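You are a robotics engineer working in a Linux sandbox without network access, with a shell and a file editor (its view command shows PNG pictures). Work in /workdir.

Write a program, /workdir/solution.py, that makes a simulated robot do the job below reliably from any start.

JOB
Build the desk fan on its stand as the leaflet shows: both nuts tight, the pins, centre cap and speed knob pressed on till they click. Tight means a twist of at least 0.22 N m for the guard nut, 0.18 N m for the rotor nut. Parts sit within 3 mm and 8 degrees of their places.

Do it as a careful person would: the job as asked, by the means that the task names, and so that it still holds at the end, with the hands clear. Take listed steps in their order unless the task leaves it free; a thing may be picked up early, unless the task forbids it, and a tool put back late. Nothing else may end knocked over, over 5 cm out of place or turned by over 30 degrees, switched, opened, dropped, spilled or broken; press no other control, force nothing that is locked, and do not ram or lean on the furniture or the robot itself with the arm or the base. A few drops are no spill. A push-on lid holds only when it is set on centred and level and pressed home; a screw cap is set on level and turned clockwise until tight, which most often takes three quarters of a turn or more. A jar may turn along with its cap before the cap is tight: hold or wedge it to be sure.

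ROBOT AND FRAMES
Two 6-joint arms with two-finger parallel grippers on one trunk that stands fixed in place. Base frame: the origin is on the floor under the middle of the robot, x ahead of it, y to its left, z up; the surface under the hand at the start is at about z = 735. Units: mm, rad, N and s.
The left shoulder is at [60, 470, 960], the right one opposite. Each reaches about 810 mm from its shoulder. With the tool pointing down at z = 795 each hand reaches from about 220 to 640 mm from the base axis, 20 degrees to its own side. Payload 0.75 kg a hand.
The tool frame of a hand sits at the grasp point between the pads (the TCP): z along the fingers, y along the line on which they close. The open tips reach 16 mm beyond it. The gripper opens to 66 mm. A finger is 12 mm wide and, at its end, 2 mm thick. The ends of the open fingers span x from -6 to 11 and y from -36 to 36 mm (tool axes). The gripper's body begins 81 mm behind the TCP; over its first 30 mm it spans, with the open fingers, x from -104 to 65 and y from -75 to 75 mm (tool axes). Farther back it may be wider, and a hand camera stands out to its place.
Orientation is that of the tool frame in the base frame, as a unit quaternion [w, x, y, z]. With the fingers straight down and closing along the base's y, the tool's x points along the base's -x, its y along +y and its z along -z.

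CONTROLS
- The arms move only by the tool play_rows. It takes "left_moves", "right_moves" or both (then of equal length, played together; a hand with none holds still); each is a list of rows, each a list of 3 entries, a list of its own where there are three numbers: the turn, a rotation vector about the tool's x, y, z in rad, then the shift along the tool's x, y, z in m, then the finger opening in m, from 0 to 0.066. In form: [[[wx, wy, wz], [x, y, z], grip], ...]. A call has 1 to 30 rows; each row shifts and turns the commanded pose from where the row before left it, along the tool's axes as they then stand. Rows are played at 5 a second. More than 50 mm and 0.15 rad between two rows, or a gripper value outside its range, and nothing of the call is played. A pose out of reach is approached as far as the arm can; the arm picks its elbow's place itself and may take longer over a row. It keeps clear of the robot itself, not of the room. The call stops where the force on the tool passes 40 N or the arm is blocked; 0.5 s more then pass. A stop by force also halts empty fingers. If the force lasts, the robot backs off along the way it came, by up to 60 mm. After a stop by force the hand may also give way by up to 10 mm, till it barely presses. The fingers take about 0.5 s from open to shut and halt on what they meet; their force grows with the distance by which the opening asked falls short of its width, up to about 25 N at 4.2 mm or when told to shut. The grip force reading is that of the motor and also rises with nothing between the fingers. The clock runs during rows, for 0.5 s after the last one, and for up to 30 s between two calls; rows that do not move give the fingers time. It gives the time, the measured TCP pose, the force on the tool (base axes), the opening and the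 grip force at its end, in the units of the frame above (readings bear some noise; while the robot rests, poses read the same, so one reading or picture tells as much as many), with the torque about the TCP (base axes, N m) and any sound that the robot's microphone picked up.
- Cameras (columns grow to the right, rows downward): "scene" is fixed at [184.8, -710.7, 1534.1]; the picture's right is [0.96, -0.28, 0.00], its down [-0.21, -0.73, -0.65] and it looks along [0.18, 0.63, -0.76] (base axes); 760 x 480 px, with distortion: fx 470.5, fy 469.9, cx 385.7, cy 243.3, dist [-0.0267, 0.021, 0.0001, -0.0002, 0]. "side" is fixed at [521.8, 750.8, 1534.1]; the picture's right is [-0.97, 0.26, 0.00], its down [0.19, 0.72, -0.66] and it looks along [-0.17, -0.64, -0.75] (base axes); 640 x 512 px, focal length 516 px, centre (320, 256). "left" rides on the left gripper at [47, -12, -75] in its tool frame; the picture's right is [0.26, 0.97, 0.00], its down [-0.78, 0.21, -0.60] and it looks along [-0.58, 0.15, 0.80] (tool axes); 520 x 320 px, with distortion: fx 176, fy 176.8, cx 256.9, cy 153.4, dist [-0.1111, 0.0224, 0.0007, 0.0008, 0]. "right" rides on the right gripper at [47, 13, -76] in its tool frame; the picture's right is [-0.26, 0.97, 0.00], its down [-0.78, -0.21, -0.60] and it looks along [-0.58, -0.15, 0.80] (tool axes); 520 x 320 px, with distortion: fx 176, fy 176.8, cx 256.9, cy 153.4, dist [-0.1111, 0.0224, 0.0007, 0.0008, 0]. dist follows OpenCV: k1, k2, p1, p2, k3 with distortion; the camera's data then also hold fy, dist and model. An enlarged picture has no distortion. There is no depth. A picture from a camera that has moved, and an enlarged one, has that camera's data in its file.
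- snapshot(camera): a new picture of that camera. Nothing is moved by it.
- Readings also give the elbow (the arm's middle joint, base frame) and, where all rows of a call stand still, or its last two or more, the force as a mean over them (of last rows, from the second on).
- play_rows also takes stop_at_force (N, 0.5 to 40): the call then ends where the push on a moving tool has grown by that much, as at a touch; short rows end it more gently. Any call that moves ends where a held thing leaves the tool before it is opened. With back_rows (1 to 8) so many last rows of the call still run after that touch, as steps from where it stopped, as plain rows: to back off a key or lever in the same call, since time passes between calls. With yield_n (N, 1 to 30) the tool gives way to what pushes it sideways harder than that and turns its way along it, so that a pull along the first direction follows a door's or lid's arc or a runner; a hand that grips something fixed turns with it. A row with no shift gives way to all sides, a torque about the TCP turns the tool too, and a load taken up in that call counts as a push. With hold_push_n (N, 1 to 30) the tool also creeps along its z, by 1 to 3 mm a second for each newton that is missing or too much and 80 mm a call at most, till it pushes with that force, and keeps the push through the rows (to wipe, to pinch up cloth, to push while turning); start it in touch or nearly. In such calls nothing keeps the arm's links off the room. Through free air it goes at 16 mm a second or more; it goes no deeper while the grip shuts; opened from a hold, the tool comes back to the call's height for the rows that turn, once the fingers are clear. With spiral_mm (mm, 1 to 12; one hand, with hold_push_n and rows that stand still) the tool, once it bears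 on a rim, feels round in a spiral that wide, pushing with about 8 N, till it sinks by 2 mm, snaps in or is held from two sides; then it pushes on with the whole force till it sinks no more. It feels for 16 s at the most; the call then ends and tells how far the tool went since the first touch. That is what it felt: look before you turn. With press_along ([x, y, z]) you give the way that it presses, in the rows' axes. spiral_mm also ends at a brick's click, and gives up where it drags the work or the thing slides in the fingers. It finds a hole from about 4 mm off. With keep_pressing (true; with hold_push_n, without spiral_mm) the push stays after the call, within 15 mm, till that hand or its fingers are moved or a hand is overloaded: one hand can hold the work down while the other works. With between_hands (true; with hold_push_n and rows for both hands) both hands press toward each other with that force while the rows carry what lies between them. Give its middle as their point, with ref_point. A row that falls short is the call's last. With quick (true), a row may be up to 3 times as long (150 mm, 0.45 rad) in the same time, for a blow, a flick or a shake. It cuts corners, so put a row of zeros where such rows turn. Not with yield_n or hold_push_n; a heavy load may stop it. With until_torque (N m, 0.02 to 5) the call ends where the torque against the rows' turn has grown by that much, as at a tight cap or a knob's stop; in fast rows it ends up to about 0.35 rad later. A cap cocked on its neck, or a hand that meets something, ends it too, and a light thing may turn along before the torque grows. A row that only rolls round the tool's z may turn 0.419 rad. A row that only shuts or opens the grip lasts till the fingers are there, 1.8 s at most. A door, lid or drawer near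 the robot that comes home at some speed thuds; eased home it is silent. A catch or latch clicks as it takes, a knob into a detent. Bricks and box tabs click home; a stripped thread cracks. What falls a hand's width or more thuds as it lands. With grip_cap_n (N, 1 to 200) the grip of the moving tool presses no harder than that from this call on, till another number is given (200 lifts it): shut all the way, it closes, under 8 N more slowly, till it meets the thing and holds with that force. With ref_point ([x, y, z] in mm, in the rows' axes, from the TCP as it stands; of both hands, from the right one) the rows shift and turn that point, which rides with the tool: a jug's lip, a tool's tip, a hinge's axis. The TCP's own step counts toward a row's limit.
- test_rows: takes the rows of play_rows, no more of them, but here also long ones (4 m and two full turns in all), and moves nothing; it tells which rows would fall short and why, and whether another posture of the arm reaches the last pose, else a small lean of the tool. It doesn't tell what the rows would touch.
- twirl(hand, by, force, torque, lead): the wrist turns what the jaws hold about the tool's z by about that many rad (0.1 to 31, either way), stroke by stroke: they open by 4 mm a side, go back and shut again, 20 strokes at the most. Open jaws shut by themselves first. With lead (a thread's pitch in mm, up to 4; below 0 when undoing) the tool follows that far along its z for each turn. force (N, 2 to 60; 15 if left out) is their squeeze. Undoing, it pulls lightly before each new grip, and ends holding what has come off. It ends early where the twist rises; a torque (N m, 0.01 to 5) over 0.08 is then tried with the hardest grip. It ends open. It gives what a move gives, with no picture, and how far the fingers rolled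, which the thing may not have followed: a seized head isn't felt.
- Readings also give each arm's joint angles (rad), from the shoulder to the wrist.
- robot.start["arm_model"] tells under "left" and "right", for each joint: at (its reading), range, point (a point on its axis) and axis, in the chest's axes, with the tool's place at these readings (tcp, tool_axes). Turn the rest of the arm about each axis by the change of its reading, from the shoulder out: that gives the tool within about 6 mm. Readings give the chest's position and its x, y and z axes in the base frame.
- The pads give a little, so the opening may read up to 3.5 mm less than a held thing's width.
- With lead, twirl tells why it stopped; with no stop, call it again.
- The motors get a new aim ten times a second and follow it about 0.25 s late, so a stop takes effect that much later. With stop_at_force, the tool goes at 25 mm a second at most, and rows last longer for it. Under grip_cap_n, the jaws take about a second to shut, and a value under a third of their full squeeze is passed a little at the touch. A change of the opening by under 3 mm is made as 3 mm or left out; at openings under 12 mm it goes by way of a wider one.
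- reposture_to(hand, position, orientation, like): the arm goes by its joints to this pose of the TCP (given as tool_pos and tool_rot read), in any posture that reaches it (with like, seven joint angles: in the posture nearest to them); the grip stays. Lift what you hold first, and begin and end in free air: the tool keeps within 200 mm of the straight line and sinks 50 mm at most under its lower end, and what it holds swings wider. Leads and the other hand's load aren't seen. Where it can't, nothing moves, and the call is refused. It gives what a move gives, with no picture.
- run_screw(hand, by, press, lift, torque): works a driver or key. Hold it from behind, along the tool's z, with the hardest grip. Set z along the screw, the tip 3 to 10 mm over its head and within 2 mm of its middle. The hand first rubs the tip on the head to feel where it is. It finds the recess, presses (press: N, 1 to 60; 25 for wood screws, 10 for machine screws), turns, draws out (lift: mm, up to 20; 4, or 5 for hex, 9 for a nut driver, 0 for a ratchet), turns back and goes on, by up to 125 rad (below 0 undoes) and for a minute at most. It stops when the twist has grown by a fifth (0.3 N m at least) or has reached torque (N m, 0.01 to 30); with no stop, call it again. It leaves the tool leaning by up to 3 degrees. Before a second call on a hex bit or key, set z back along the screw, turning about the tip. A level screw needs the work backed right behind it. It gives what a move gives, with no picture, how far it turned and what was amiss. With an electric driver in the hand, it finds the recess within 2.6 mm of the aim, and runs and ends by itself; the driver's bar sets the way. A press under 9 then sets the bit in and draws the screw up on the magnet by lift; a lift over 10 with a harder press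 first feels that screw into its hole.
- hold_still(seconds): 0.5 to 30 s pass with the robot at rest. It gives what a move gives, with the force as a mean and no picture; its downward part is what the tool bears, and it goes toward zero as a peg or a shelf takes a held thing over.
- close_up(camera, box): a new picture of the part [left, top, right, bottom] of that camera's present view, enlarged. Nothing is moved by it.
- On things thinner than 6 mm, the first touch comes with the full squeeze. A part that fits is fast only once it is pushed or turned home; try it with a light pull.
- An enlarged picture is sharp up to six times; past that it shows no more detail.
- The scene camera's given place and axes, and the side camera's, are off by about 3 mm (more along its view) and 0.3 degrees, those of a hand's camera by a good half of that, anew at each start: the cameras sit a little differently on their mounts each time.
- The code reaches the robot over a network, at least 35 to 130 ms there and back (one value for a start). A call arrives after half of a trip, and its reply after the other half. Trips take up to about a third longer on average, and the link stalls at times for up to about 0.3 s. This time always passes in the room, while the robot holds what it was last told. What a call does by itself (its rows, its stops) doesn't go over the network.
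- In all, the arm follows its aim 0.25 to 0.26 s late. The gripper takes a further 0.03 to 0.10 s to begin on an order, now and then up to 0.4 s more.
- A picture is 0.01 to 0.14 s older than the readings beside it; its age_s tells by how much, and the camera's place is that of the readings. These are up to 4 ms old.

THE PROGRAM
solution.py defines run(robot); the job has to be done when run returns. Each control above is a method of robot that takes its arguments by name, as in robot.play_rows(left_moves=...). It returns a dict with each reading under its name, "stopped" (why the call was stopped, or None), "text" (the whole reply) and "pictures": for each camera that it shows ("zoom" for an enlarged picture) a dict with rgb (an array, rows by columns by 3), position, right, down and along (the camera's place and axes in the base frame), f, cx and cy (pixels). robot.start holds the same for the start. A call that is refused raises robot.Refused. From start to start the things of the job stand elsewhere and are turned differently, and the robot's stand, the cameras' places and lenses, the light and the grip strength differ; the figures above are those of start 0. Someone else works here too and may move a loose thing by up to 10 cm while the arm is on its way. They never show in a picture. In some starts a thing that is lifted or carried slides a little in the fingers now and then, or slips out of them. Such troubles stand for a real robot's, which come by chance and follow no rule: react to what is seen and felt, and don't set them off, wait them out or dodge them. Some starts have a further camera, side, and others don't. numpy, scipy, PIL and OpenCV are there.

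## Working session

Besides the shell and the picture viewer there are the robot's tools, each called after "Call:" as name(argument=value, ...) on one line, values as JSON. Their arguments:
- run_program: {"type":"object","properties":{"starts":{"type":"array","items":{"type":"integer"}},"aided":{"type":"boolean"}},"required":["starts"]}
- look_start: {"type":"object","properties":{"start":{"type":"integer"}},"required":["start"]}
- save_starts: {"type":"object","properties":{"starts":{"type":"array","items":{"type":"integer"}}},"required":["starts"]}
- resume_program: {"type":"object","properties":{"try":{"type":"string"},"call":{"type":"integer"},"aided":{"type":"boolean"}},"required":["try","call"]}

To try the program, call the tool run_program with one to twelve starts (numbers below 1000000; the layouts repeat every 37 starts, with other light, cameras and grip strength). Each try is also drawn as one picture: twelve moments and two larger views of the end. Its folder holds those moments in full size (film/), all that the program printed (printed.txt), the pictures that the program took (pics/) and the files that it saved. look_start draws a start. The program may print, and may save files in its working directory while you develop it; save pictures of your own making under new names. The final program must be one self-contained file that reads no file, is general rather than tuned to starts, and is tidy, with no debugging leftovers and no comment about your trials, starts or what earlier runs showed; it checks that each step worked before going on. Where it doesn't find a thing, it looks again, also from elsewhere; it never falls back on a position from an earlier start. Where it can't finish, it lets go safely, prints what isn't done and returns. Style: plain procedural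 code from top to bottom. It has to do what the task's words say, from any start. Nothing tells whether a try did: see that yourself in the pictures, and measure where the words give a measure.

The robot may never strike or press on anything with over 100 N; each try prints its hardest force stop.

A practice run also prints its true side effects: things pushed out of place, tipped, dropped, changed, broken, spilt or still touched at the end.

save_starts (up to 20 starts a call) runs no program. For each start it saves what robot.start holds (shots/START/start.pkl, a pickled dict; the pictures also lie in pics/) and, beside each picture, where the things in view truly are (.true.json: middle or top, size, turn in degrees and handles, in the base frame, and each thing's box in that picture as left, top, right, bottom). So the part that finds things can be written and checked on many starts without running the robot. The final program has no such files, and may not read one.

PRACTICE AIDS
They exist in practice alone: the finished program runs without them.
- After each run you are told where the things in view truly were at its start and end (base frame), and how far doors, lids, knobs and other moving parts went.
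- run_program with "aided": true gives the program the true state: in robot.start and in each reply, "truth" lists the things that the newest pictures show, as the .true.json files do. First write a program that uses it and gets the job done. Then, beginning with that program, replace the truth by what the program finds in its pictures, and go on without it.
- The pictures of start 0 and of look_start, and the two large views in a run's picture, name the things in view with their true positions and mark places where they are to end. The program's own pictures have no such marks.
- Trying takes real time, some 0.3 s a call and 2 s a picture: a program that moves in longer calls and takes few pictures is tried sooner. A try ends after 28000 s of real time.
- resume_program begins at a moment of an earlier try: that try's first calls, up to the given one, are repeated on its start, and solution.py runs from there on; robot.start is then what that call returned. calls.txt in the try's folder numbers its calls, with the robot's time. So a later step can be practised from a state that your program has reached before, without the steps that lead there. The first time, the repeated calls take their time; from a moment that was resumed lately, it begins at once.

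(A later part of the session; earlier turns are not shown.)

View /workdir/view/a.png

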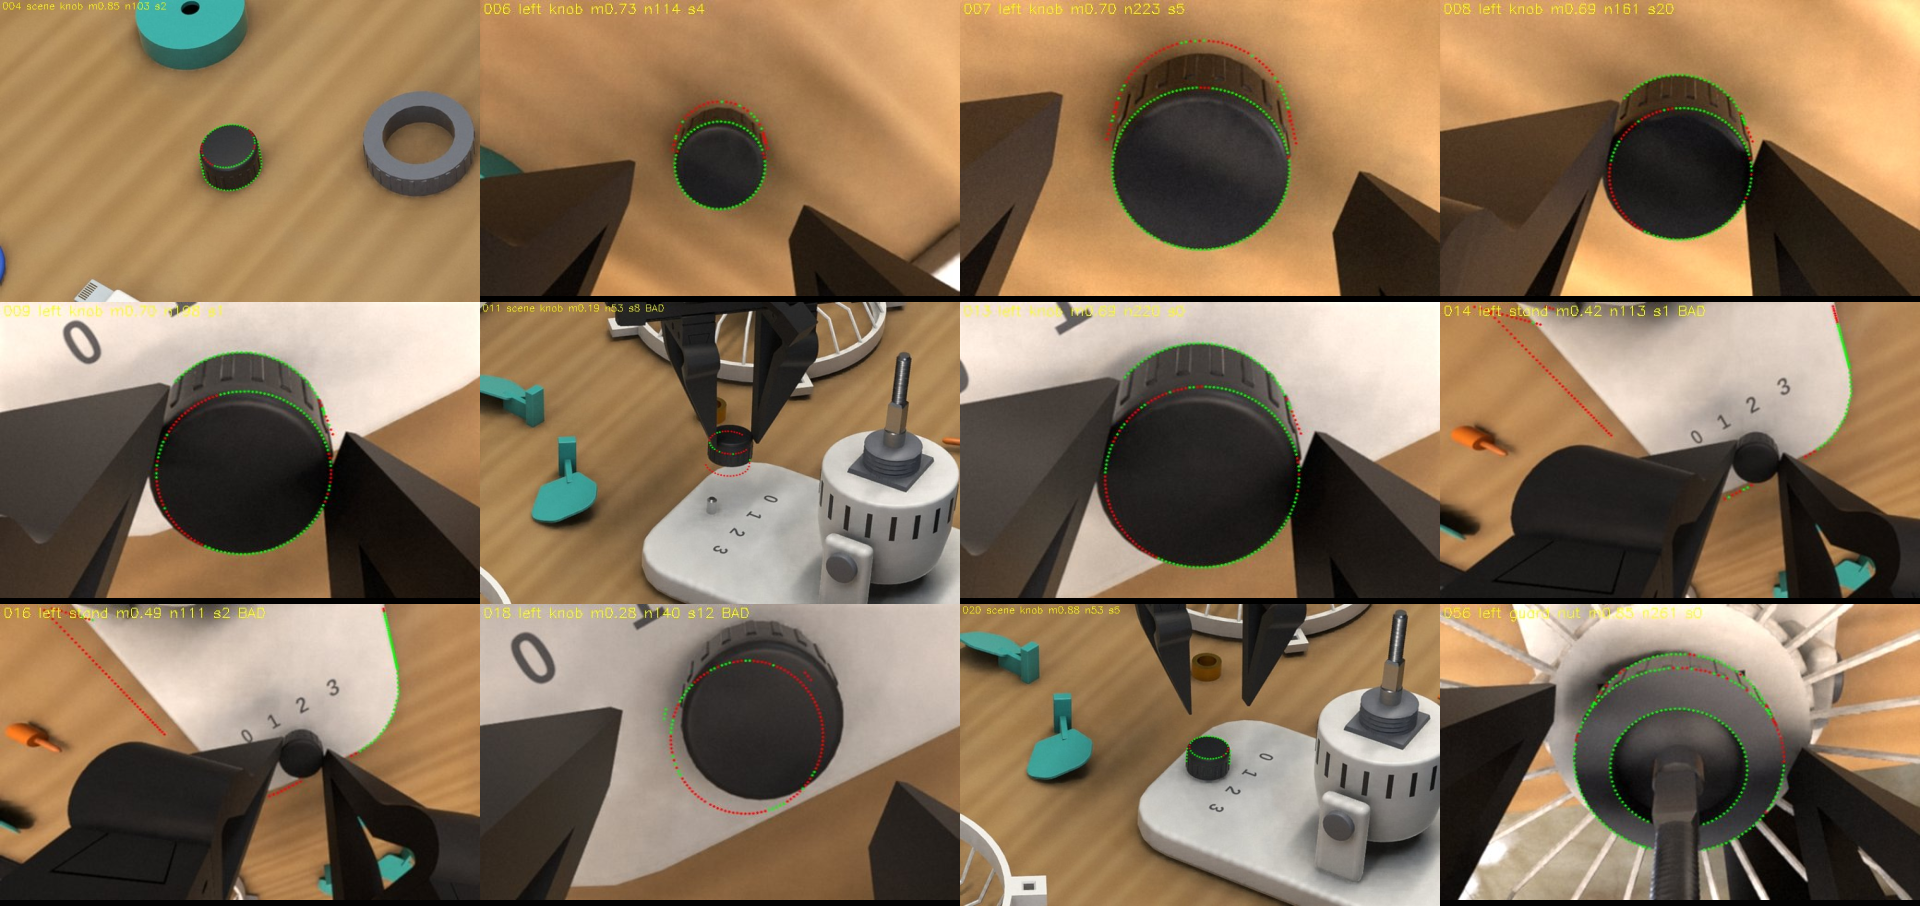

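```bash
cd /workdir; ls -la dev dev/src dev/exp; wc -l dev/src/*.py dev/exp/*.py
```

```text
dev:
total 124
drwxr-xr-x 4 agent agent 4096 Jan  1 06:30 .
drwxr-xr-x 8 agent agent 4096 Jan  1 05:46 ..
-rwxr-xr-x 1 agent agent   99 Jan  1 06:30 L
-rwxr-xr-x 1 agent agent  261 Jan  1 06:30 V
-rw-r--r-- 1 agent agent 1303 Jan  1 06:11 a1.py
-rw-r--r-- 1 agent agent  846 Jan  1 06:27 a2.py
-rw-r--r-- 1 agent agent  224 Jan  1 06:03 b2.py
-rw-r--r-- 1 agent agent  139 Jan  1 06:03 b3.py
-rw-r--r-- 1 agent agent  900 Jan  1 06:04 b3.txt
-rw-r--r-- 1 agent agent  642 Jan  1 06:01 b4.py
-rw-r--r-- 1 agent agent  379 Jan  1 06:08 build.py
-rw-r--r-- 1 agent agent 2605 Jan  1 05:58 bundle.py
-rw-r--r-- 1 agent agent  808 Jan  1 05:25 common.py
-rw-r--r-- 1 agent agent 1117 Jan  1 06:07 err.py
drwxr-xr-x 2 agent agent 4096 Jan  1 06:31 exp
-rw-r--r-- 1 agent agent 1958 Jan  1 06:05 finger.py
-rw-r--r-- 1 agent agent 2666 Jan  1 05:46 kin0.py
-rw-r--r-- 1 agent agent 1139 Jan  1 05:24 leaflet.py
-rw-r--r-- 1 agent agent 1001 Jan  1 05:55 lib.py
-rw-r--r-- 1 agent agent  908 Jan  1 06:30 mont.py
-rw-r--r-- 1 agent agent  624 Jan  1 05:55 ov.py
-rw-r--r-- 1 agent agent 4068 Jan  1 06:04 params.json
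-rw-r--r-- 1 agent agent 4064 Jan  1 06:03 params0.json
-rw-r--r-- 1 agent agent  879 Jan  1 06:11 plot.py
-rw-r--r-- 1 agent agent 6434 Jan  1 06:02 pmodels.py
drwxr-xr-x 2 agent agent 4096 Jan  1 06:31 src
-rw-r--r-- 1 agent agent  997 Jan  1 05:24 tab.py
-rw-r--r-- 1 agent agent  866 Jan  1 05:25 top.py
-rw-r--r-- 1 agent agent  537 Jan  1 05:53 v.py
-rwxr-xr-x 1 agent agent   79 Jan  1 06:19 x.sh

dev/exp:
total 56
drwxr-xr-x 2 agent agent 4096 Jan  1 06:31 .
drwxr-xr-x 4 agent agent 4096 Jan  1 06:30 ..
-rw-r--r-- 1 agent agent 3452 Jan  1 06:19 base.py
-rw-r--r-- 1 agent agent 8828 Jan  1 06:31 cur.py
-rw-r--r-- 1 agent agent 1908 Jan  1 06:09 e1.py
-rw-r--r-- 1 agent agent  821 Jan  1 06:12 e2.py
-rw-r--r-- 1 agent agent 1728 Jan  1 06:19 e3.py
-rw-r--r-- 1 agent agent  692 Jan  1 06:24 e4.py
-rw-r--r-- 1 agent agent 1543 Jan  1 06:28 e5.py
-rw-r--r-- 1 agent agent  770 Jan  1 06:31 e6.py
-rw-r--r-- 1 agent agent 4606 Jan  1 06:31 lib1.py

dev/src:
total 88
drwxr-xr-x 2 agent agent 4096 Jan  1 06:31 .
drwxr-xr-x 4 agent agent 4096 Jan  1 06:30 ..
-rw-r--r-- 1 agent agent  656 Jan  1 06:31 00_head.py
-rw-r--r-- 1 agent agent 1789 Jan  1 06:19 10_geometry.py
-rw-r--r-- 1 agent agent 4899 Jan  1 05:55 20_shapes.py
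-rw-r--r-- 1 agent agent 5435 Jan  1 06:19 25_parts.py
-rw-r--r-- 1 agent agent 9045 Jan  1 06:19 30_fitting.py
-rw-r--r-- 1 agent agent 4115 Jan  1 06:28 40_kinematics.py
-rw-r--r-- 1 agent agent 4616 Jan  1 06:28 45_belief.py
-rw-r--r-- 1 agent agent 4645 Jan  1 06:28 50_motion.py
-rw-r--r-- 1 agent agent 4189 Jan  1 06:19 55_looking.py
-rw-r--r-- 1 agent agent 8654 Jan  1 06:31 60_planning.py
   23 dev/src/00_head.py
   78 dev/src/10_geometry.py
  108 dev/src/20_shapes.py
  111 dev/src/25_parts.py
  175 dev/src/30_fitting.py
   96 dev/src/40_kinematics.py
  111 dev/src/45_belief.py
  106 dev/src/50_motion.py
   93 dev/src/55_looking.py
  171 dev/src/60_planning.py
   58 dev/exp/base.py
  138 dev/exp/cur.py
   37 dev/exp/e1.py
   14 dev/exp/e2.py
   30 dev/exp/e3.py
   12 dev/exp/e4.py
   22 dev/exp/e5.py
   11 dev/exp/e6.py
   69 dev/exp/lib1.py
 1463 total
```

```bash
cd /workdir/dev/src; cat 00_head.py 10_geometry.py 20_shapes.py 25_parts.py
```

```text
"""Builds the desk fan as its leaflet shows."""
import itertools
from types import SimpleNamespace

import cv2
import numpy as np
from numpy.linalg import norm
from scipy.linalg import block_diag
from scipy.spatial import ConvexHull
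from scipy.spatial.transform import Rotation

PI, DEG = np.pi, np.pi / 180
EDGE_NOISE = 1.0  # px
JOB = SimpleNamespace(robot=None, cov=np.zeros((0, 0)), table=735.0, fixtures=[])
ARMS = {}  # each hand's readings and what it was last told
CAMERAS = {}  # each camera's whole view
NODES = {}  # all that has a pose: the hands, the cameras and the parts


class Trouble(Exception):
    """A step did not go as planned."""


# ---------------------------------------------------------------- poses (4 x 4, mm)

def rot(vector):
    return cv2.Rodrigues(np.array(vector, float))[0]


def rotvec(R):
    return Rotation.from_matrix(R[:3, :3]).as_rotvec()


def frame(p=(0, 0, 0), R=np.eye(3)):
    T = np.eye(4)
    T[:3, :3], T[:3, 3] = R, p
    return T


def upright(x=0.0, y=0.0, z=0.0, yaw=0.0):
    return frame((x, y, z), rot((0, 0, yaw)))


def inv(T):
    return frame(-T[:3, :3].T @ T[:3, 3], T[:3, :3].T)


def apply(T, points):
    return np.asarray(points, float) @ T[:3, :3].T + T[:3, 3]


def moved(T, shift):
    return frame(T[:3, 3] + shift, T[:3, :3])


def nudged(T, step):
    """T shifted by step[:3] and turned about its own origin by step[3:], both in the outer axes."""
    return frame(T[:3, 3] + step[:3], rot(step[3:]) @ T[:3, :3])


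def gap(A, B):
    """The step that nudges A to B."""
    return np.r_[B[:3, 3] - A[:3, 3], rotvec(B[:3, :3] @ A[:3, :3].T)]


def unit(v):
    return v / np.maximum(norm(v, axis=-1, keepdims=True), 1e-9)


def wrap(angle, period=2 * PI):
    return (angle + period / 2) % period - period / 2


def yaw_of(T):
    return np.arctan2(T[1, 0] - T[0, 1], T[0, 0] + T[1, 1])


def lean_of(T):
    return np.arccos(np.clip(T[2, 2], -1, 1))


def spread(mm, deg):
    """The covariance of a pose from its standard deviations along and about the outer axes."""
    return np.diag(np.r_[np.ones(3) * mm, np.ones(3) * deg * DEG] ** 2)


def lever(arm):
    """How a nudge of one pose nudges another that rides at the end of the vector arm."""
    A = np.eye(6)
    A[:3, 3:] = np.cross(np.eye(3), arm).T
    return A


def carried(cov, arm):
    return lever(arm) @ cov @ lever(arm).T


def turned(cov, R):
    return block_diag(R, R) @ cov @ block_diag(R, R).T


# ---------------------------------------------------------------- shapes: edges to look for, solids that hide them

def new_shape():
    return {"edges": np.zeros((0, 7)), "tubes": np.zeros((0, 10)), "blocks": []}


def circle(r, z, n=48, x=0.0, y=0.0):
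    a = np.arange(n) * 2 * PI / n
    return np.c_[x + r * np.cos(a), y + r * np.sin(a), np.full(n, float(z))]


def rectangle(x0, x1, y0, y1, z):
    return np.array([[x0, y0, z], [x1, y0, z], [x1, y1, z], [x0, y1, z]], float)


def add_edges(shape, a, b, weight=1.0):
    a, b = np.atleast_2d(a), np.atleast_2d(b)
    shape["edges"] = np.r_[shape["edges"], np.c_[a, b, np.full(len(a), weight)]]


def add_loop(shape, points, weight=1.0):
    add_edges(shape, points, np.roll(points, -1, 0), weight)


def add_tube(shape, a, b, r, r_end=None, bore=0.0, weight=1.0):
    """A round solid from a to b; its outline is found anew for each viewpoint."""
    shape["tubes"] = np.r_[shape["tubes"], [[*a, *b, r, r if r_end is None else r_end, bore, weight]]]


def add_disc(shape, z0, z1, r, bore=0.0, x=0.0, y=0.0, weight=1.0, rims=(1.0, 1.0)):
    add_tube(shape, (x, y, z0), (x, y, z1), r, bore=bore, weight=weight)
    for z, w in zip((z0, z1), rims):
        for radius in (r, bore):
            if w * radius > 0:
                add_loop(shape, circle(radius, z, 96 if r > 40 else 40, x, y), w * weight)


def add_block(shape, outline, rise, weights=(1.0, 1.0, 1.0)):
    """A convex prism; the weights are those of its foot, side and top edges."""
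    top = outline + rise
    for w, a, b in zip(weights, (outline, outline, top), (np.roll(outline, -1, 0), top, np.roll(top, -1, 0))):
        if w > 0:
            add_edges(shape, a, b, w)
    up = unit(np.cross(outline - outline.mean(0), np.roll(outline, -1, 0) - outline).sum(0))
    normals = np.r_[unit(np.cross(np.roll(outline, -1, 0) - outline, rise)), [up, up]]
    on_face = np.r_[outline, [outline[0], top[0]]]
    normals *= np.sign(((on_face - (outline + top).mean(0) / 2) * normals).sum(1))[:, None]
    shape["blocks"].append(np.c_[normals, (normals * on_face).sum(1)])


def joined(*placed):
    """One shape from pairs of a shape and its pose."""
    whole = new_shape()
    for shape, T in placed:
        for key in ("edges", "tubes"):
            rows = shape[key]
            whole[key] = np.r_[whole[key], np.c_[apply(T, rows[:, :3]), apply(T, rows[:, 3:6]), rows[:, 6:]]]
        for planes in shape["blocks"]:
            normals = planes[:, :3] @ T[:3, :3].T
            whole["blocks"].append(np.c_[normals, planes[:, 3] + normals @ T[:3, 3]])
    return whole


def repeated(shape, n, first=0.0):
    return joined(*[(shape, upright(yaw=first + k * 2 * PI / n)) for k in range(n)])


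def outline_from(shape, eye):
    """The shape's edges together with the outlines of its tubes as seen from eye."""
    t = shape["tubes"]
    axis = unit(t[:, 3:6] - t[:, :3])
    out = eye - t[:, :3]
    ahead = (out * axis).sum(1, keepdims=True)
    out = out - ahead * axis
    r_at_eye = t[:, 6:7] + (t[:, 7:8] - t[:, 6:7]) * ahead / norm(t[:, 3:6] - t[:, :3], axis=1, keepdims=True)
    cos = r_at_eye / np.maximum(norm(out, axis=1, keepdims=True), 1e-6)
    weight = t[:, 9:10] * (abs(cos) < 1)
    sides = []
    for sign in (-1, 1):
        n = cos * unit(out) + sign * np.sqrt(np.maximum(1 - cos ** 2, 0)) * np.cross(axis, unit(out))
        sides.append(np.c_[t[:, :3] + n * t[:, 6:7], t[:, 3:6] + n * t[:, 7:8], weight])
    return np.concatenate([shape["edges"]] + sides)


def hidden(shape, points, eye, grow=-0.2):
    """Which points the shape's solids, grown by so many mm, hide from eye."""
    ray = eye - points
    out = np.zeros(len(points), bool)
    with np.errstate(all="ignore"):
        for planes in shape["blocks"]:
            rate = ray @ planes[:, :3].T
            t = (planes[:, 3] + grow - points @ planes[:, :3].T) / rate
            out |= np.where(rate < 0, t, 0).max(1, initial=0) < np.where(rate >= 0, t, 1).min(1, initial=1)
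        t = shape["tubes"]
        axis, length = unit(t[:, 3:6] - t[:, :3]), norm(t[:, 3:6] - t[:, :3], axis=1)
        along, rate = points @ axis.T - (t[:, :3] * axis).sum(1), ray @ axis.T
        ends = (-grow - along) / rate, (length + grow - along) / rate
        a = (ray ** 2).sum(1)[:, None] - rate ** 2
        b = ((points * ray).sum(1)[:, None] - ray @ t[:, :3].T - along * rate) / a
        c = (points ** 2).sum(1)[:, None] - 2 * points @ t[:, :3].T + (t[:, :3] ** 2).sum(1) - along ** 2
        half = np.sqrt(b ** 2 - (c - (t[:, 6:8].min(1) + grow) ** 2) / a)
        enter = np.maximum(np.maximum(np.minimum(*ends), -b - half), 0)
        leave = np.minimum(np.minimum(np.maximum(*ends), -b + half), 1)
        half = np.sqrt(b ** 2 - (c - (t[:, 8] - grow) ** 2) / a)
        through = (t[:, 8] > 0) & (enter > -b - half) & (leave < -b + half)
    return out | ((enter < leave) & ~through).any(1)


# ---------------------------------------------------------------- the parts (mm; z is the fan's axis, 0 at the foot)

def stand_shape():
    stand, vent, post = new_shape(), new_shape(), new_shape()
    arc = circle(34.1, 0, 16)
    corners = ((33.6, 30.6), (-33.6, 30.6), (-33.6, -100.6), (33.6, -100.6))
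    foot = np.array([arc[(4 * k + i) % 16] + (x, y, 0) for k, (x, y) in enumerate(corners) for i in range(5)])
    add_block(stand, foot, (0, 0, 17.2), (0.5, 0, 1))
    add_disc(stand, 60, 93.7, 37.85, rims=(0, 1))
    add_block(stand, rectangle(-17.7, 17.7, -17.7, 17.7, 94.4), (0, 0, 3.3), (2, 2, 2))
    add_disc(stand, 97.7, 109.5, 16, rims=(0, 1), weight=2)
    add_disc(stand, 109.5, 118.7, 5.95, rims=(0, 0), weight=2)
    add_block(stand, rectangle(-4.2, 4.2, -4.2, 4.2, 118.7), (0, 0, 17.7), (1, 2, 1))
    add_disc(stand, 136.4, 166, 3.95, rims=(0, 0), weight=2)
    add_loop(stand, circle(3, 167, 24), 2)
    add_disc(stand, 19.2, 28.2, 2.95, y=-112.1, weight=3)
    add_loop(vent, rectangle(-1.55, 1.55, 71.5, 84.5, 38.2)[:, [2, 0, 1]])
    add_block(post, rectangle(40.7, 50.8, -13, 13, 19.2), (0, 0, 49.6), (0, 0.4, 0.4))
    add_loop(post, circle(9.3, 51.6, 24)[:, [2, 0, 1]] + (0, 0, 54.5))
    return joined((stand, np.eye(4)), (repeated(vent, 18, 10 * DEG), np.eye(4)), (repeated(post, 2), np.eye(4)))


def guard_shape(centre, wire, lug_foot, lug_top):
    """The centre piece with 24 wires, each bent once, and four lugs."""
    spoke, lug = new_shape(), new_shape()
    for a, b in zip(wire, wire[1:]):
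        add_tube(spoke, (a[0], 0, a[1]), (b[0], 0, b[1]), 1.06, weight=0.3)
    add_block(lug, rectangle(91, 109.55, -8.1, 8.1, lug_foot), (0, 0, lug_top - lug_foot - 1), (0, 0, 0))
    foot, top = (rectangle(91, 109.55, -8.1, 8.1, z) for z in (lug_foot, lug_top))
    add_edges(lug, np.r_[foot[:3], top[:3], foot[1:3]], np.r_[foot[1:], top[1:], top[1:3]], 3)
    for half, z in ((3.8, lug_top), (2.82, lug_top - 1)):
        add_loop(lug, rectangle(100 - half, 100 + half, -half, half, z), 2)
    return joined((centre, np.eye(4)), (repeated(spoke, 24, 7.5 * DEG), np.eye(4)),
                  (repeated(lug, 4, PI / 4), np.eye(4)))


def rear_guard_shape():
    shape = new_shape()
    add_disc(shape, 30.5, 44.5, 91.05, 86.9)
    add_tube(shape, (0, 0, 0), (0, 0, 3.5), 36.05, bore=23)
    add_loop(shape, circle(36.05, 3.5))
    add_loop(shape, rectangle(-18.5, 18.5, -18.5, 18.5, 3.5), 3)
    return guard_shape(shape, ((36, 2.55), (77.8, 9.55), (88.4, 30.5)), 36.5, 44.5)


def front_guard_shape():
    shape = new_shape()
    add_disc(shape, 5, 17, 91.05, 86.9)
    add_disc(shape, 0.2, 5, 86, 83.4, rims=(0.5, 0), weight=0.5)
    add_loop(shape, circle(83.4, 5, 96), 0.5)
    add_disc(shape, 44.7, 60.5, 21.9, rims=(0.5, 1), weight=2)
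    add_disc(shape, 60.5, 66.7, 4.85, weight=2)
    return guard_shape(shape, ((21.9, 47.9), (75.6, 38.2), (88.4, 17)), 5, 11)


def round_shape(r, height, bore=0.0, crown=None, shoulder=1.0):
    """A ring or a puck; crown is the radius and height of a bevelled top."""
    shape = new_shape()
    add_disc(shape, 0, height, r, bore, rims=(1, shoulder))
    if crown:
        add_tube(shape, (0, 0, height), (0, 0, crown[1]), r, crown[0], weight=0.5)
        add_loop(shape, circle(*crown), 1.3 - shoulder)
    return shape


def cover_shape():
    shape = round_shape(26.05, 15)
    add_loop(shape, circle(4.4, 15, 24), 2)
    return shape


def hub_shape():
    shape, slot = round_shape(26.05, 18, shoulder=0), new_shape()
    add_loop(shape, rectangle(-4.35, 4.35, -4.35, 4.35, 18), 2)
    half = np.array([[13.5, 6, 18], [20.5, 6, 18], [20.5, 2.4, 18], [25.95, 2.4, 18], [25.95, 2.4, 3.9]])
    line = np.r_[half[::-1] * (1, -1, 1), half]
    add_loop(slot, line, 1.5)
    rim = circle(26.05, 18, 68)[1:17]
    add_edges(slot, rim[:-1], rim[1:], 1.5)
    return joined((shape, np.eye(4)), (repeated(slot, 4), np.eye(4)))


def blade_shape():
    """The root stands at the origin and the paddle points along x."""
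    shape, paddle = new_shape(), new_shape()
    add_block(shape, rectangle(-3.2, 3.2, -5.55, 5.55, 0), (0, 0, 25.9), (2, 2, 2))
    add_block(shape, rectangle(3.2, 27.7, -1.77, 1.77, 0), (0, 0, 12.8), (0.5, 0.5, 1))
    outline = [(19.1, -17.5), (20.9, -19.9), (43.6, -27.4), (50.8, -25.8), (56.5, -19.7), (60.9, -12.4), (59.6, 6.8),
               (57.2, 11.9), (52.1, 15.5), (39.1, 17.4), (20.5, 7.3), (19.1, 5.2)]
    add_block(paddle, np.c_[outline, np.full(12, -0.56)], (0, 0, 1.12), (1, 0, 1))
    return joined((shape, np.eye(4)), (paddle, frame((0, 0, 11.1), rot((21.4 * DEG, 0, 0)))))


def pin_shape():
    """The origin is under the head and the shank points down."""
    shape = round_shape(6.45, 11.6)
    add_disc(shape, -11, 0, 2.15, rims=(0, 0))
    add_tube(shape, (0, 0, -13.5), (0, 0, -11), 0.95, 2.15)
    add_loop(shape, circle(0.95, -13.5, 12))
    return shape


SHAPES = {
    "stand": stand_shape(), "knob": round_shape(13.1, 14, crown=(11.8, 14.9), shoulder=0),
    "rear guard": rear_guard_shape(), "guard nut": round_shape(25.05, 12, 16.45), "spacer": round_shape(10, 10, 6.45),
    "hub": hub_shape(), "blade": blade_shape(), "cover": cover_shape(),
    "rotor nut": round_shape(14.05, 15.5, crown=(8, 19.7)), "front guard": front_guard_shape(), "pin": pin_shape(),
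    "cap": round_shape(19, 7.5, crown=(17.5, 10.3), shoulder=0.4)}
ROUND = ("knob", "guard nut", "spacer", "cover", "rotor nut", "pin", "cap")
```

```bash
cd /workdir/dev/src; cat 30_fitting.py 40_kinematics.py 45_belief.py
```

```text
# ---------------------------------------------------------------- fitting a shape's edges to pictures

def view_of(picture, pose=None):
    """A picture with its camera's pose (x right, y down, z along the view)."""
    if pose is None:
        axes = np.array([picture["right"], picture["down"], picture["along"]], float).T
        pose = frame(picture["position"], Rotation.from_matrix(axes).as_matrix())
    return {"rgb": picture["rgb"], "pose": pose, "f": picture["f"], "dist": picture.get("dist"),
            "centre": np.array([picture["cx"], picture["cy"]]) - 0.5, "size": np.array(picture["rgb"].shape[1::-1])}


def project(view, points):
    c = apply(inv(view["pose"]), points)
    xy = c[..., :2] / np.maximum(c[..., 2:], 5.0)
    if view["dist"] is not None:
        r2 = np.minimum((xy ** 2).sum(-1, keepdims=True), 4.0)
        xy = xy * (1 + view["dist"][0] * r2 + view["dist"][1] * r2 ** 2)
    return xy * view["f"] + view["centre"]


def in_view(view, uv, border=3):
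    return ((uv > border) & (uv < view["size"] - 1 - border)).all(-1)


def rays(view, uv):
    xy = (np.asarray(uv, float) - view["centre"]) / view["f"]
    return np.concatenate([xy, np.ones_like(xy[..., :1])], -1) @ view["pose"][:3, :3].T


def on_level(view, uv, z):
    eye, d = view["pose"][:3, 3], rays(view, uv)
    return eye + d * (z - eye[2]) / d[..., 2:]


def gradients(view):
    """Colour gradients relative to the brightness around them, and the strength that mere grain reaches."""
    if "gx" not in view:
        image = cv2.GaussianBlur(view["rgb"].astype(np.float32), (0, 0), 0.9)
        level = 32 * (cv2.blur(cv2.blur(image, (15, 15)), (15, 15)).mean(2, keepdims=True) + 40)
        view["gx"] = cv2.Scharr(image, -1, 1, 0) / level
        view["gy"] = cv2.Scharr(image, -1, 0, 1) / level
        view["grain"] = max(float(np.percentile(norm(view["gx"][::3, ::3], axis=2), 40)), 0.003)
    return view["gx"], view["gy"], view["grain"]


def edge_distances(view):
    """For each of eight directions, every pixel's distance to the nearest edge of about that direction."""
    if "distance" not in view:
        gx, gy, grain = gradients(view)
        xx, yy, xy = (gx * gx).sum(2), (gy * gy).sum(2), (gx * gy).sum(2)
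        angle = 0.5 * np.arctan2(2 * xy, xx - yy)
        strength = np.minimum(np.sqrt(xx + yy) / grain, 300) * 100
        edges = cv2.Canny((strength * np.cos(angle)).astype(np.int16), (strength * np.sin(angle)).astype(np.int16),
                          330, 600, L2gradient=True) > 0
        view["distance"] = np.array([
            cv2.distanceTransform(np.uint8(~(edges & (abs(wrap(angle - k * PI / 8, PI)) < 0.36))), cv2.DIST_L2, 3)
            for k in range(8)])
    return view["distance"]


def sample(shape, X, view, screen=None, spacing=5.0, most=700):
    """Points on the shape's visible edges: place and direction in the shape's frame, and weight."""
    eye = apply(inv(X), view["pose"][:3, 3])
    edges = outline_from(shape, eye)
    a, b = project(view, apply(X, edges[:, :3])), project(view, apply(X, edges[:, 3:6]))
    near = ((np.maximum(a, b) > 0) & (np.minimum(a, b) < view["size"])).all(1) & (edges[:, 6] > 0)
    length = np.minimum(norm(a - b, axis=1), 800) * near * np.sqrt(edges[:, 6])
    total = np.cumsum(length)
    marks = np.arange(spacing / 2, total[-1], max(spacing, total[-1] / (3 * most)))
    index = np.searchsorted(total, marks)
    share = (1 - (total[index] - marks) / length[index])[:, None]
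    points = edges[index, :3] * (1 - share) + edges[index, 3:6] * share
    outer = apply(X, points)
    keep = np.flatnonzero(in_view(view, project(view, outer)) & (apply(inv(view["pose"]), outer)[:, 2] > 20))
    keep = keep[~hidden(shape, points[keep], eye)]
    if screen is not None:
        keep = keep[~hidden(screen, outer[keep], view["pose"][:3, 3], 0.3)]
    keep = keep[np.linspace(0, len(keep) - 1, min(most, len(keep))).astype(int)]
    index = index[keep]
    return {"P": points[keep], "D": unit(edges[index, 3:6] - edges[index, :3]), "w": np.sqrt(edges[index, 6]),
            "index": index, "share": share[keep]}


def imaged(marks, X, view):
    """Where the sampled points fall in the picture, their edges' normals, and how a nudge of X moves them."""
    points = apply(X, marks["P"])
    c = apply(inv(view["pose"]), points)
    depth = np.maximum(c[:, 2], 5.0)
    A = (np.eye(2, 3) - (c[:, :2] / depth[:, None])[:, :, None] * [0, 0, 1]) @ view["pose"][:3, :3].T
    A *= (view["f"] / depth)[:, None, None]
    tangent = unit(np.einsum("nij,nj->ni", A, marks["D"] @ X[:3, :3].T))
    J = np.concatenate([A, np.cross((points - X[:3, 3])[:, None], A)], 2)
    return c[:, :2] / depth[:, None] * view["f"] + view["centre"], tangent[:, ::-1] * [1, -1], J


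def nearest_edges(view, uv, normal, reach):
    """The offset of the likeliest edge along each normal, and how clear it is (0 to 1)."""
    gx, gy, grain = gradients(view)
    d = np.arange(-reach - 1, reach + 1.01, 0.5)
    slope = 0
    for aside in (-1.5, 0, 1.5):
        at = np.float32(uv[:, None] + d[:, None] * normal[:, None] + aside * (normal[:, ::-1] * [1, -1])[:, None])
        slope = slope + sum(cv2.remap(g, at, None, cv2.INTER_LINEAR) * normal[:, k, None, None]
                            for k, g in enumerate((gx, gy))) / 3
    g = cv2.GaussianBlur(norm(slope, axis=2), (3, 1), 0)
    before, here, after = g[:, :-2], g[:, 1:-1], g[:, 2:]
    clear = here ** 3 / (here ** 3 + (3.5 * grain) ** 3) * ((here >= before) & (here > after))
    k = (clear * here ** 0.3 * np.exp(-(d[1:-1] / reach) ** 2 * 1.5)).argmax(1)
    n = np.arange(len(uv))
    bend = np.minimum(before[n, k] - 2 * here[n, k] + after[n, k], -1e-9)
    return d[1:-1][k] + np.clip(0.25 * (before[n, k] - after[n, k]) / bend, -0.5, 0.5), clear[n, k]


def search(shape, X, cov, views, screen=None, tries=1500):
    """The pose near X, within cov, whose edges lie closest to edges in the pictures."""
    random = np.random.default_rng(0)
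    seen = [(view, sample(shape, X, view, screen, 4.0, 260 // len(views))) for view in views]
    seen = [(view, marks) for view, marks in seen if len(marks["w"]) > 3]
    if not seen:
        return X
    root = np.linalg.cholesky(cov + 1e-12 * np.eye(6))
    best, cloud = np.zeros(6), np.eye(6)
    for turn in range(6):
        z = best + random.standard_normal((tries * (3 if turn == 0 else 1), 6)) @ np.linalg.cholesky(cloud).T
        z[0] = best
        Y = nudged(X, root @ best)
        score, weight = 0, 0
        for view, marks in seen:
            uv, normal, J = imaged(marks, Y, view)
            shift = np.float32(J @ root).reshape(-1, 6) @ np.float32(z - best).T
            blur = np.clip(0.22 * np.sqrt((shift[:, :100] ** 2).mean()), 1.3, 9.0)
            u = np.clip(np.float32(uv[:, :1] + 0.5) + shift[0::2], 0, view["size"][0] - 1).astype(np.int32)
            v = np.clip(np.float32(uv[:, 1:] + 0.5) + shift[1::2], 0, view["size"][1] - 1).astype(np.int32)
            way = np.round(np.arctan2(normal[:, 1], normal[:, 0]) * 8 / PI).astype(int) % 8
            distance = edge_distances(view)[way[:, None], v, u]
            score = score + marks["w"] @ (1 / (1 + (distance / blur) ** 2))
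            weight += marks["w"].sum()
        order = np.argsort(0.002 * (z ** 2).sum(1) - score / weight)
        best = z[order[0]]
        away = z[order[:40]] - best
        cloud = 0.6 * away.T @ away / 40 + 0.04 * cloud
    return nudged(X, root @ best)


def refine(shape, X, prior, cov, views, screen=None, reaches=(5, 4, 3, 2.5, 2.5, 2.5)):
    """Least squares on the edge offsets. Gives the pose, what the pictures tell about it, and the share of the
    edges that was found."""
    stiffness = np.linalg.inv(cov + 1e-12 * np.eye(6))
    for turn, reach in enumerate(reaches):
        if turn in (0, 3):
            seen = [(view, sample(shape, X, view, screen)) for view in views]
        H, pull, found, count = np.zeros((6, 6)), np.zeros(6), 0.0, 0.0
        for view, marks in seen:
            if len(marks["w"]):
                uv, normal, J = imaged(marks, X, view)
                J = np.einsum("ni,nij->nj", normal, J)
                offset, clear = nearest_edges(view, uv, normal, reach)
                w = marks["w"] * clear / (1 + (offset / (0.3 * reach)) ** 2) ** 2
                H += (J.T * w) @ J / EDGE_NOISE ** 2
                pull += (J.T * w) @ offset / EDGE_NOISE ** 2
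                found += marks["w"] @ (clear * (abs(offset) < 1.3))
                count += marks["w"].sum()
        pull += H @ gap(prior, X)
        step = np.linalg.solve(H + stiffness, pull)
        X = nudged(prior, step)
    return {"pose": X, "info": H, "pull": pull, "match": found / max(count, 10.0), "count": count,
            "surprise": step @ stiffness @ step}


def fit(shape, X, cov, views, screen=None):
    """The better of the fits begun at X and at what a wide search finds."""
    fits = [refine(shape, Y, X, cov, views, screen) for Y in (X, search(shape, X, cov, views, screen))]
    return max(fits, key=lambda f: f["match"])


# ---------------------------------------------------------------- the arms' geometry

HANDS = ("left", "right")
SIDE = {"left": 1, "right": -1}
SHOULDER = {hand: np.array([60.0, 470.0 * SIDE[hand], 960.0]) for hand in HANDS}
UPPER_ARM, ELBOW_SET, FOREARM, WRIST_TO_TCP = 305.94, np.arctan2(60, 300), 300.0, 200.0
LOWEST = np.array([-3.05, -1.81, 0.25, -3.05, 0.2, -3.05])
HIGHEST = np.array([3.05, 1.22, 3.05, 3.05, 2.15, 3.05])
PLAY = np.array([2, 10, 4, 2.5, 2.5, 2]) / 1000  # how far a joint's aim may lie from it before friction lets it move
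SAG = np.array([0, -12, 3, 0, -2, 0]) / 1000  # where the middle of that play lies


def about_z(a):
    return np.array([[np.cos(a), -np.sin(a), 0], [np.sin(a), np.cos(a), 0], [0, 0, 1]])


def about_y(a):
    return np.array([[np.cos(a), 0, np.sin(a)], [0, 1, 0], [-np.sin(a), 0, np.cos(a)]])


def linkage(hand, q):
    """The tool's pose, and a point on each joint's axis with the axis' direction."""
    s = -SIDE[hand]
    base = about_z(s * q[0])
    fore = base @ about_y(q[1] + q[2])
    rolled = fore @ about_z(s * q[3])
    R = rolled @ about_y(q[4]) @ about_z(s * q[5])
    elbow = SHOULDER[hand] + UPPER_ARM * (base @ about_y(q[1] + ELBOW_SET))[:, 2]
    wrist = elbow + FOREARM * fore[:, 2]
    points = np.array([SHOULDER[hand], SHOULDER[hand], elbow, wrist, wrist, wrist])
    axes = np.array([s * base[:, 2], base[:, 1], base[:, 1], s * fore[:, 2], rolled[:, 1], s * R[:, 2]])
    return frame(wrist + WRIST_TO_TCP * R[:, 2], R), points, axes


def tool_at(hand, q):
    return linkage(hand, q)[0]


def jacobian(hand, q, point=None):
    """How each joint nudges a pose at point (the TCP if left out) that rides with the tool."""
    T, points, axes = linkage(hand, q)
    return np.r_[np.cross(axes, (T[:3, 3] if point is None else point) - points).T, axes.T]


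def joints_for(hand, T, any_angle=False):
    """The joint angles that put the tool at T, or None."""
    s = -SIDE[hand]
    w = T[:3, 3] - WRIST_TO_TCP * T[:3, 2] - SHOULDER[hand]
    cos = (w @ w - UPPER_ARM ** 2 - FOREARM ** 2) / (2 * UPPER_ARM * FOREARM)
    if abs(cos) > 1:
        return None
    bend, turn = np.arccos(cos), np.arctan2(w[1], w[0])
    lean = np.arctan2(np.hypot(w[0], w[1]), w[2]) - np.arctan2(FOREARM * np.sin(bend), UPPER_ARM + FOREARM * cos)
    M = (about_z(turn) @ about_y(lean + bend)).T @ T[:3, :3]
    q = np.array([s * turn, lean - ELBOW_SET, bend + ELBOW_SET, s * np.arctan2(M[1, 2], M[0, 2]),
                  np.arccos(np.clip(M[2, 2], -1, 1)), s * np.arctan2(M[2, 1], -M[2, 0])])
    return q if any_angle or ((q > LOWEST) & (q < HIGHEST)).all() else None


def pointing(p, yaw=0.0, tilt=0.0):
    """A tool pose with the fingers down; at yaw 0 they close along y, and tilt swings them toward +x."""
    return frame(p, about_z(yaw) @ about_y(PI - tilt))


def read_pose(reply, hand):
    w, x, y, z = reply[hand + "_tool_rot"]
    return frame(reply[hand + "_tool_pos"], Rotation.from_quat([x, y, z, w]).as_matrix())


def read_joints(reply, hand):
    return np.delete(np.array(reply[hand + "_joint angles"], float), 2)


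def row_between(A, B, opening):
    step = inv(A) @ B
    return [rotvec(step).tolist(), (step[:3, 3] / 1000).tolist(), float(np.clip(opening, 0, 66)) / 1000]


def finger_corners(opening, side):
    sections = ((16, -1.2, 8.4, -0.2, 2), (-20, -13.4, 15.8, 2.9, 16), (-42, -27, 26, 4.5, 24), (-81, -27, 26, 5, 24))
    return np.array([(x, side * (opening / 2 + y), z) for z, x0, x1, y0, y1 in sections
                     for x in (x0, x1) for y in (y0, y1)])


def finger_shape(opening):
    """The fingers as their own camera sees them: two solids, and the outline of their tips."""
    shape = new_shape()
    for side in (-1, 1):
        planes = np.unique(ConvexHull(finger_corners(opening, side)).equations.round(6), axis=0)
        shape["blocks"].append(planes * [1, 1, 1, -1])
        line = np.array([(15.76, 15.7, -20), (8.38, 0.22, 16.16), (-1.13, -0.3, 14.73), (-15.07, 3.44, -25)])
        line = (line + (0, opening / 2, 0)) * (1, side, 1)
        add_edges(shape, line[:-1], line[1:])
    return shape


# ---------------------------------------------------------------- where everything is: one Kalman filter
# Each node has a pose in its parent's frame (None is the room). A hand hangs on its arm's six unknown joint
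# offsets, a hand camera and a held part on the hand, and a mounted part on the stand.

SLACK = spread(0.8, 0.2)  # what the joint offsets leave unexplained
SLACK_FADES = 0.7  # rad of joint travel


def add_node(name, parent, pose, cov, **more):
    NODES[name] = {"parent": parent, "pose": pose, "slot": slice(len(JOB.cov), len(JOB.cov) + 6), **more}
    JOB.cov = block_diag(JOB.cov, cov)


def put_node(name, parent, pose, cov):
    """Forgets what was known of the node and begins anew."""
    node = NODES[name]
    node.update(parent=parent, pose=pose)
    JOB.cov[node["slot"]], JOB.cov[:, node["slot"]] = 0, 0
    JOB.cov[node["slot"], node["slot"]] = cov


def located(name):
    """A node's pose in the room, and how the filter's state nudges it."""
    if name is None:
        return np.eye(4), np.zeros((6, len(JOB.cov)))
    node = NODES[name]
    outer, A = located(node["parent"])
    if "hand" in node:
        q = ARMS[node["hand"]]["q"] + node["pose"]
        A[:, node["slot"]] = jacobian(node["hand"], q)
        return tool_at(node["hand"], q), A
    X = outer @ node["pose"]
    A = lever(X[:3, 3] - outer[:3, 3]) @ A
    A[:, node["slot"]] += block_diag(outer[:3, :3], outer[:3, :3])
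    return X, A


def where(name):
    return located(name)[0]


def relative(name, other):
    """A node's pose in the room, and how the state nudges it against the other node."""
    (X, A), (Y, B) = located(name), located(other)
    return X, A - lever(X[:3, 3] - Y[:3, 3]) @ B


def learn(A, info, pull):
    """Takes in a measurement of the nudge A @ state, given as its information and information times value."""
    gain = JOB.cov @ A.T @ np.linalg.inv(np.eye(6) + info @ A @ JOB.cov @ A.T)
    step = gain @ pull
    JOB.cov = JOB.cov - gain @ info @ A @ JOB.cov
    JOB.cov = (JOB.cov + JOB.cov.T) / 2
    for node in NODES.values():
        part = step[node["slot"]]
        node["pose"] = node["pose"] + part if "hand" in node else nudged(node["pose"], part)


def pin_down(name, other, pose, cov):
    """Takes in that a node stands at pose in the other's frame, within cov in that frame's axes."""
    (X, A), Y = relative(name, other), where(other)
    info = np.linalg.inv(turned(cov, Y[:3, :3]))
    learn(A, info, info @ gap(X, Y @ pose))


def hang(name, parent):
    """From now on the node rides with this parent."""
    (X, A), Y, slot = relative(name, parent), where(parent), NODES[name]["slot"]
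    F = np.eye(len(JOB.cov))
    F[slot] = block_diag(Y[:3, :3].T, Y[:3, :3].T) @ A
    JOB.cov = F @ JOB.cov @ F.T
    NODES[name].update(parent=parent, pose=inv(Y) @ X)


def loosen(name, cov):
    """The node may have moved by cov, in its parent's axes."""
    JOB.cov[NODES[name]["slot"], NODES[name]["slot"]] += cov


def take_readings(reply):
    for hand, arm in ARMS.items():
        q, rough = joints_for(hand, read_pose(reply, hand), any_angle=True), read_joints(reply, hand)
        q = q if q is not None and abs(q - rough).max() < 0.05 else rough
        keep, node = np.exp(-norm((q - arm["q"]) * [1, 1, 1, 1, 1, 0.5]) / SLACK_FADES), NODES[hand]
        node["pose"] = nudged(np.eye(4), keep * gap(np.eye(4), node["pose"]))
        JOB.cov[node["slot"]] *= keep
        JOB.cov[:, node["slot"]] *= keep
        loosen(hand, (1 - keep ** 2) * SLACK)
        arm.update(q=q, width=reply[hand + "_grip_width"], force=np.array(reply[hand + "_force"]))


def begin(robot):
    JOB.robot = robot
    for hand in HANDS:
        T = read_pose(robot.start, hand)
        q = joints_for(hand, T, any_angle=True)
        ARMS[hand] = {"q": q, "aim": q + SAG, "side": np.zeros(6), "play": PLAY.copy(), "opening": 66.0}
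        at_tips = jacobian(hand, joints_for(hand, pointing((400, 150 * SIDE[hand], JOB.table + 100))))[:3] / 6
        offsets = np.linalg.inv(np.diag((np.array([2, 2, 2.5, 3, 3, 3]) * DEG) ** -2) + at_tips.T @ at_tips)
        add_node(hand + " arm", None, np.zeros(6), offsets, hand=hand)
        add_node(hand, hand + " arm", np.eye(4), SLACK)
    for name, picture in robot.start["pictures"].items():
        CAMERAS[name] = view_of(picture)
        if name in HANDS:
            mount = inv(read_pose(robot.start, name)) @ CAMERAS[name]["pose"]
            add_node(name + " camera", name, mount, spread(1.8, 0.2))
        else:
            add_node(name + " camera", None, CAMERAS[name]["pose"], spread(4, 0.3))
    take_readings(robot.start)
```

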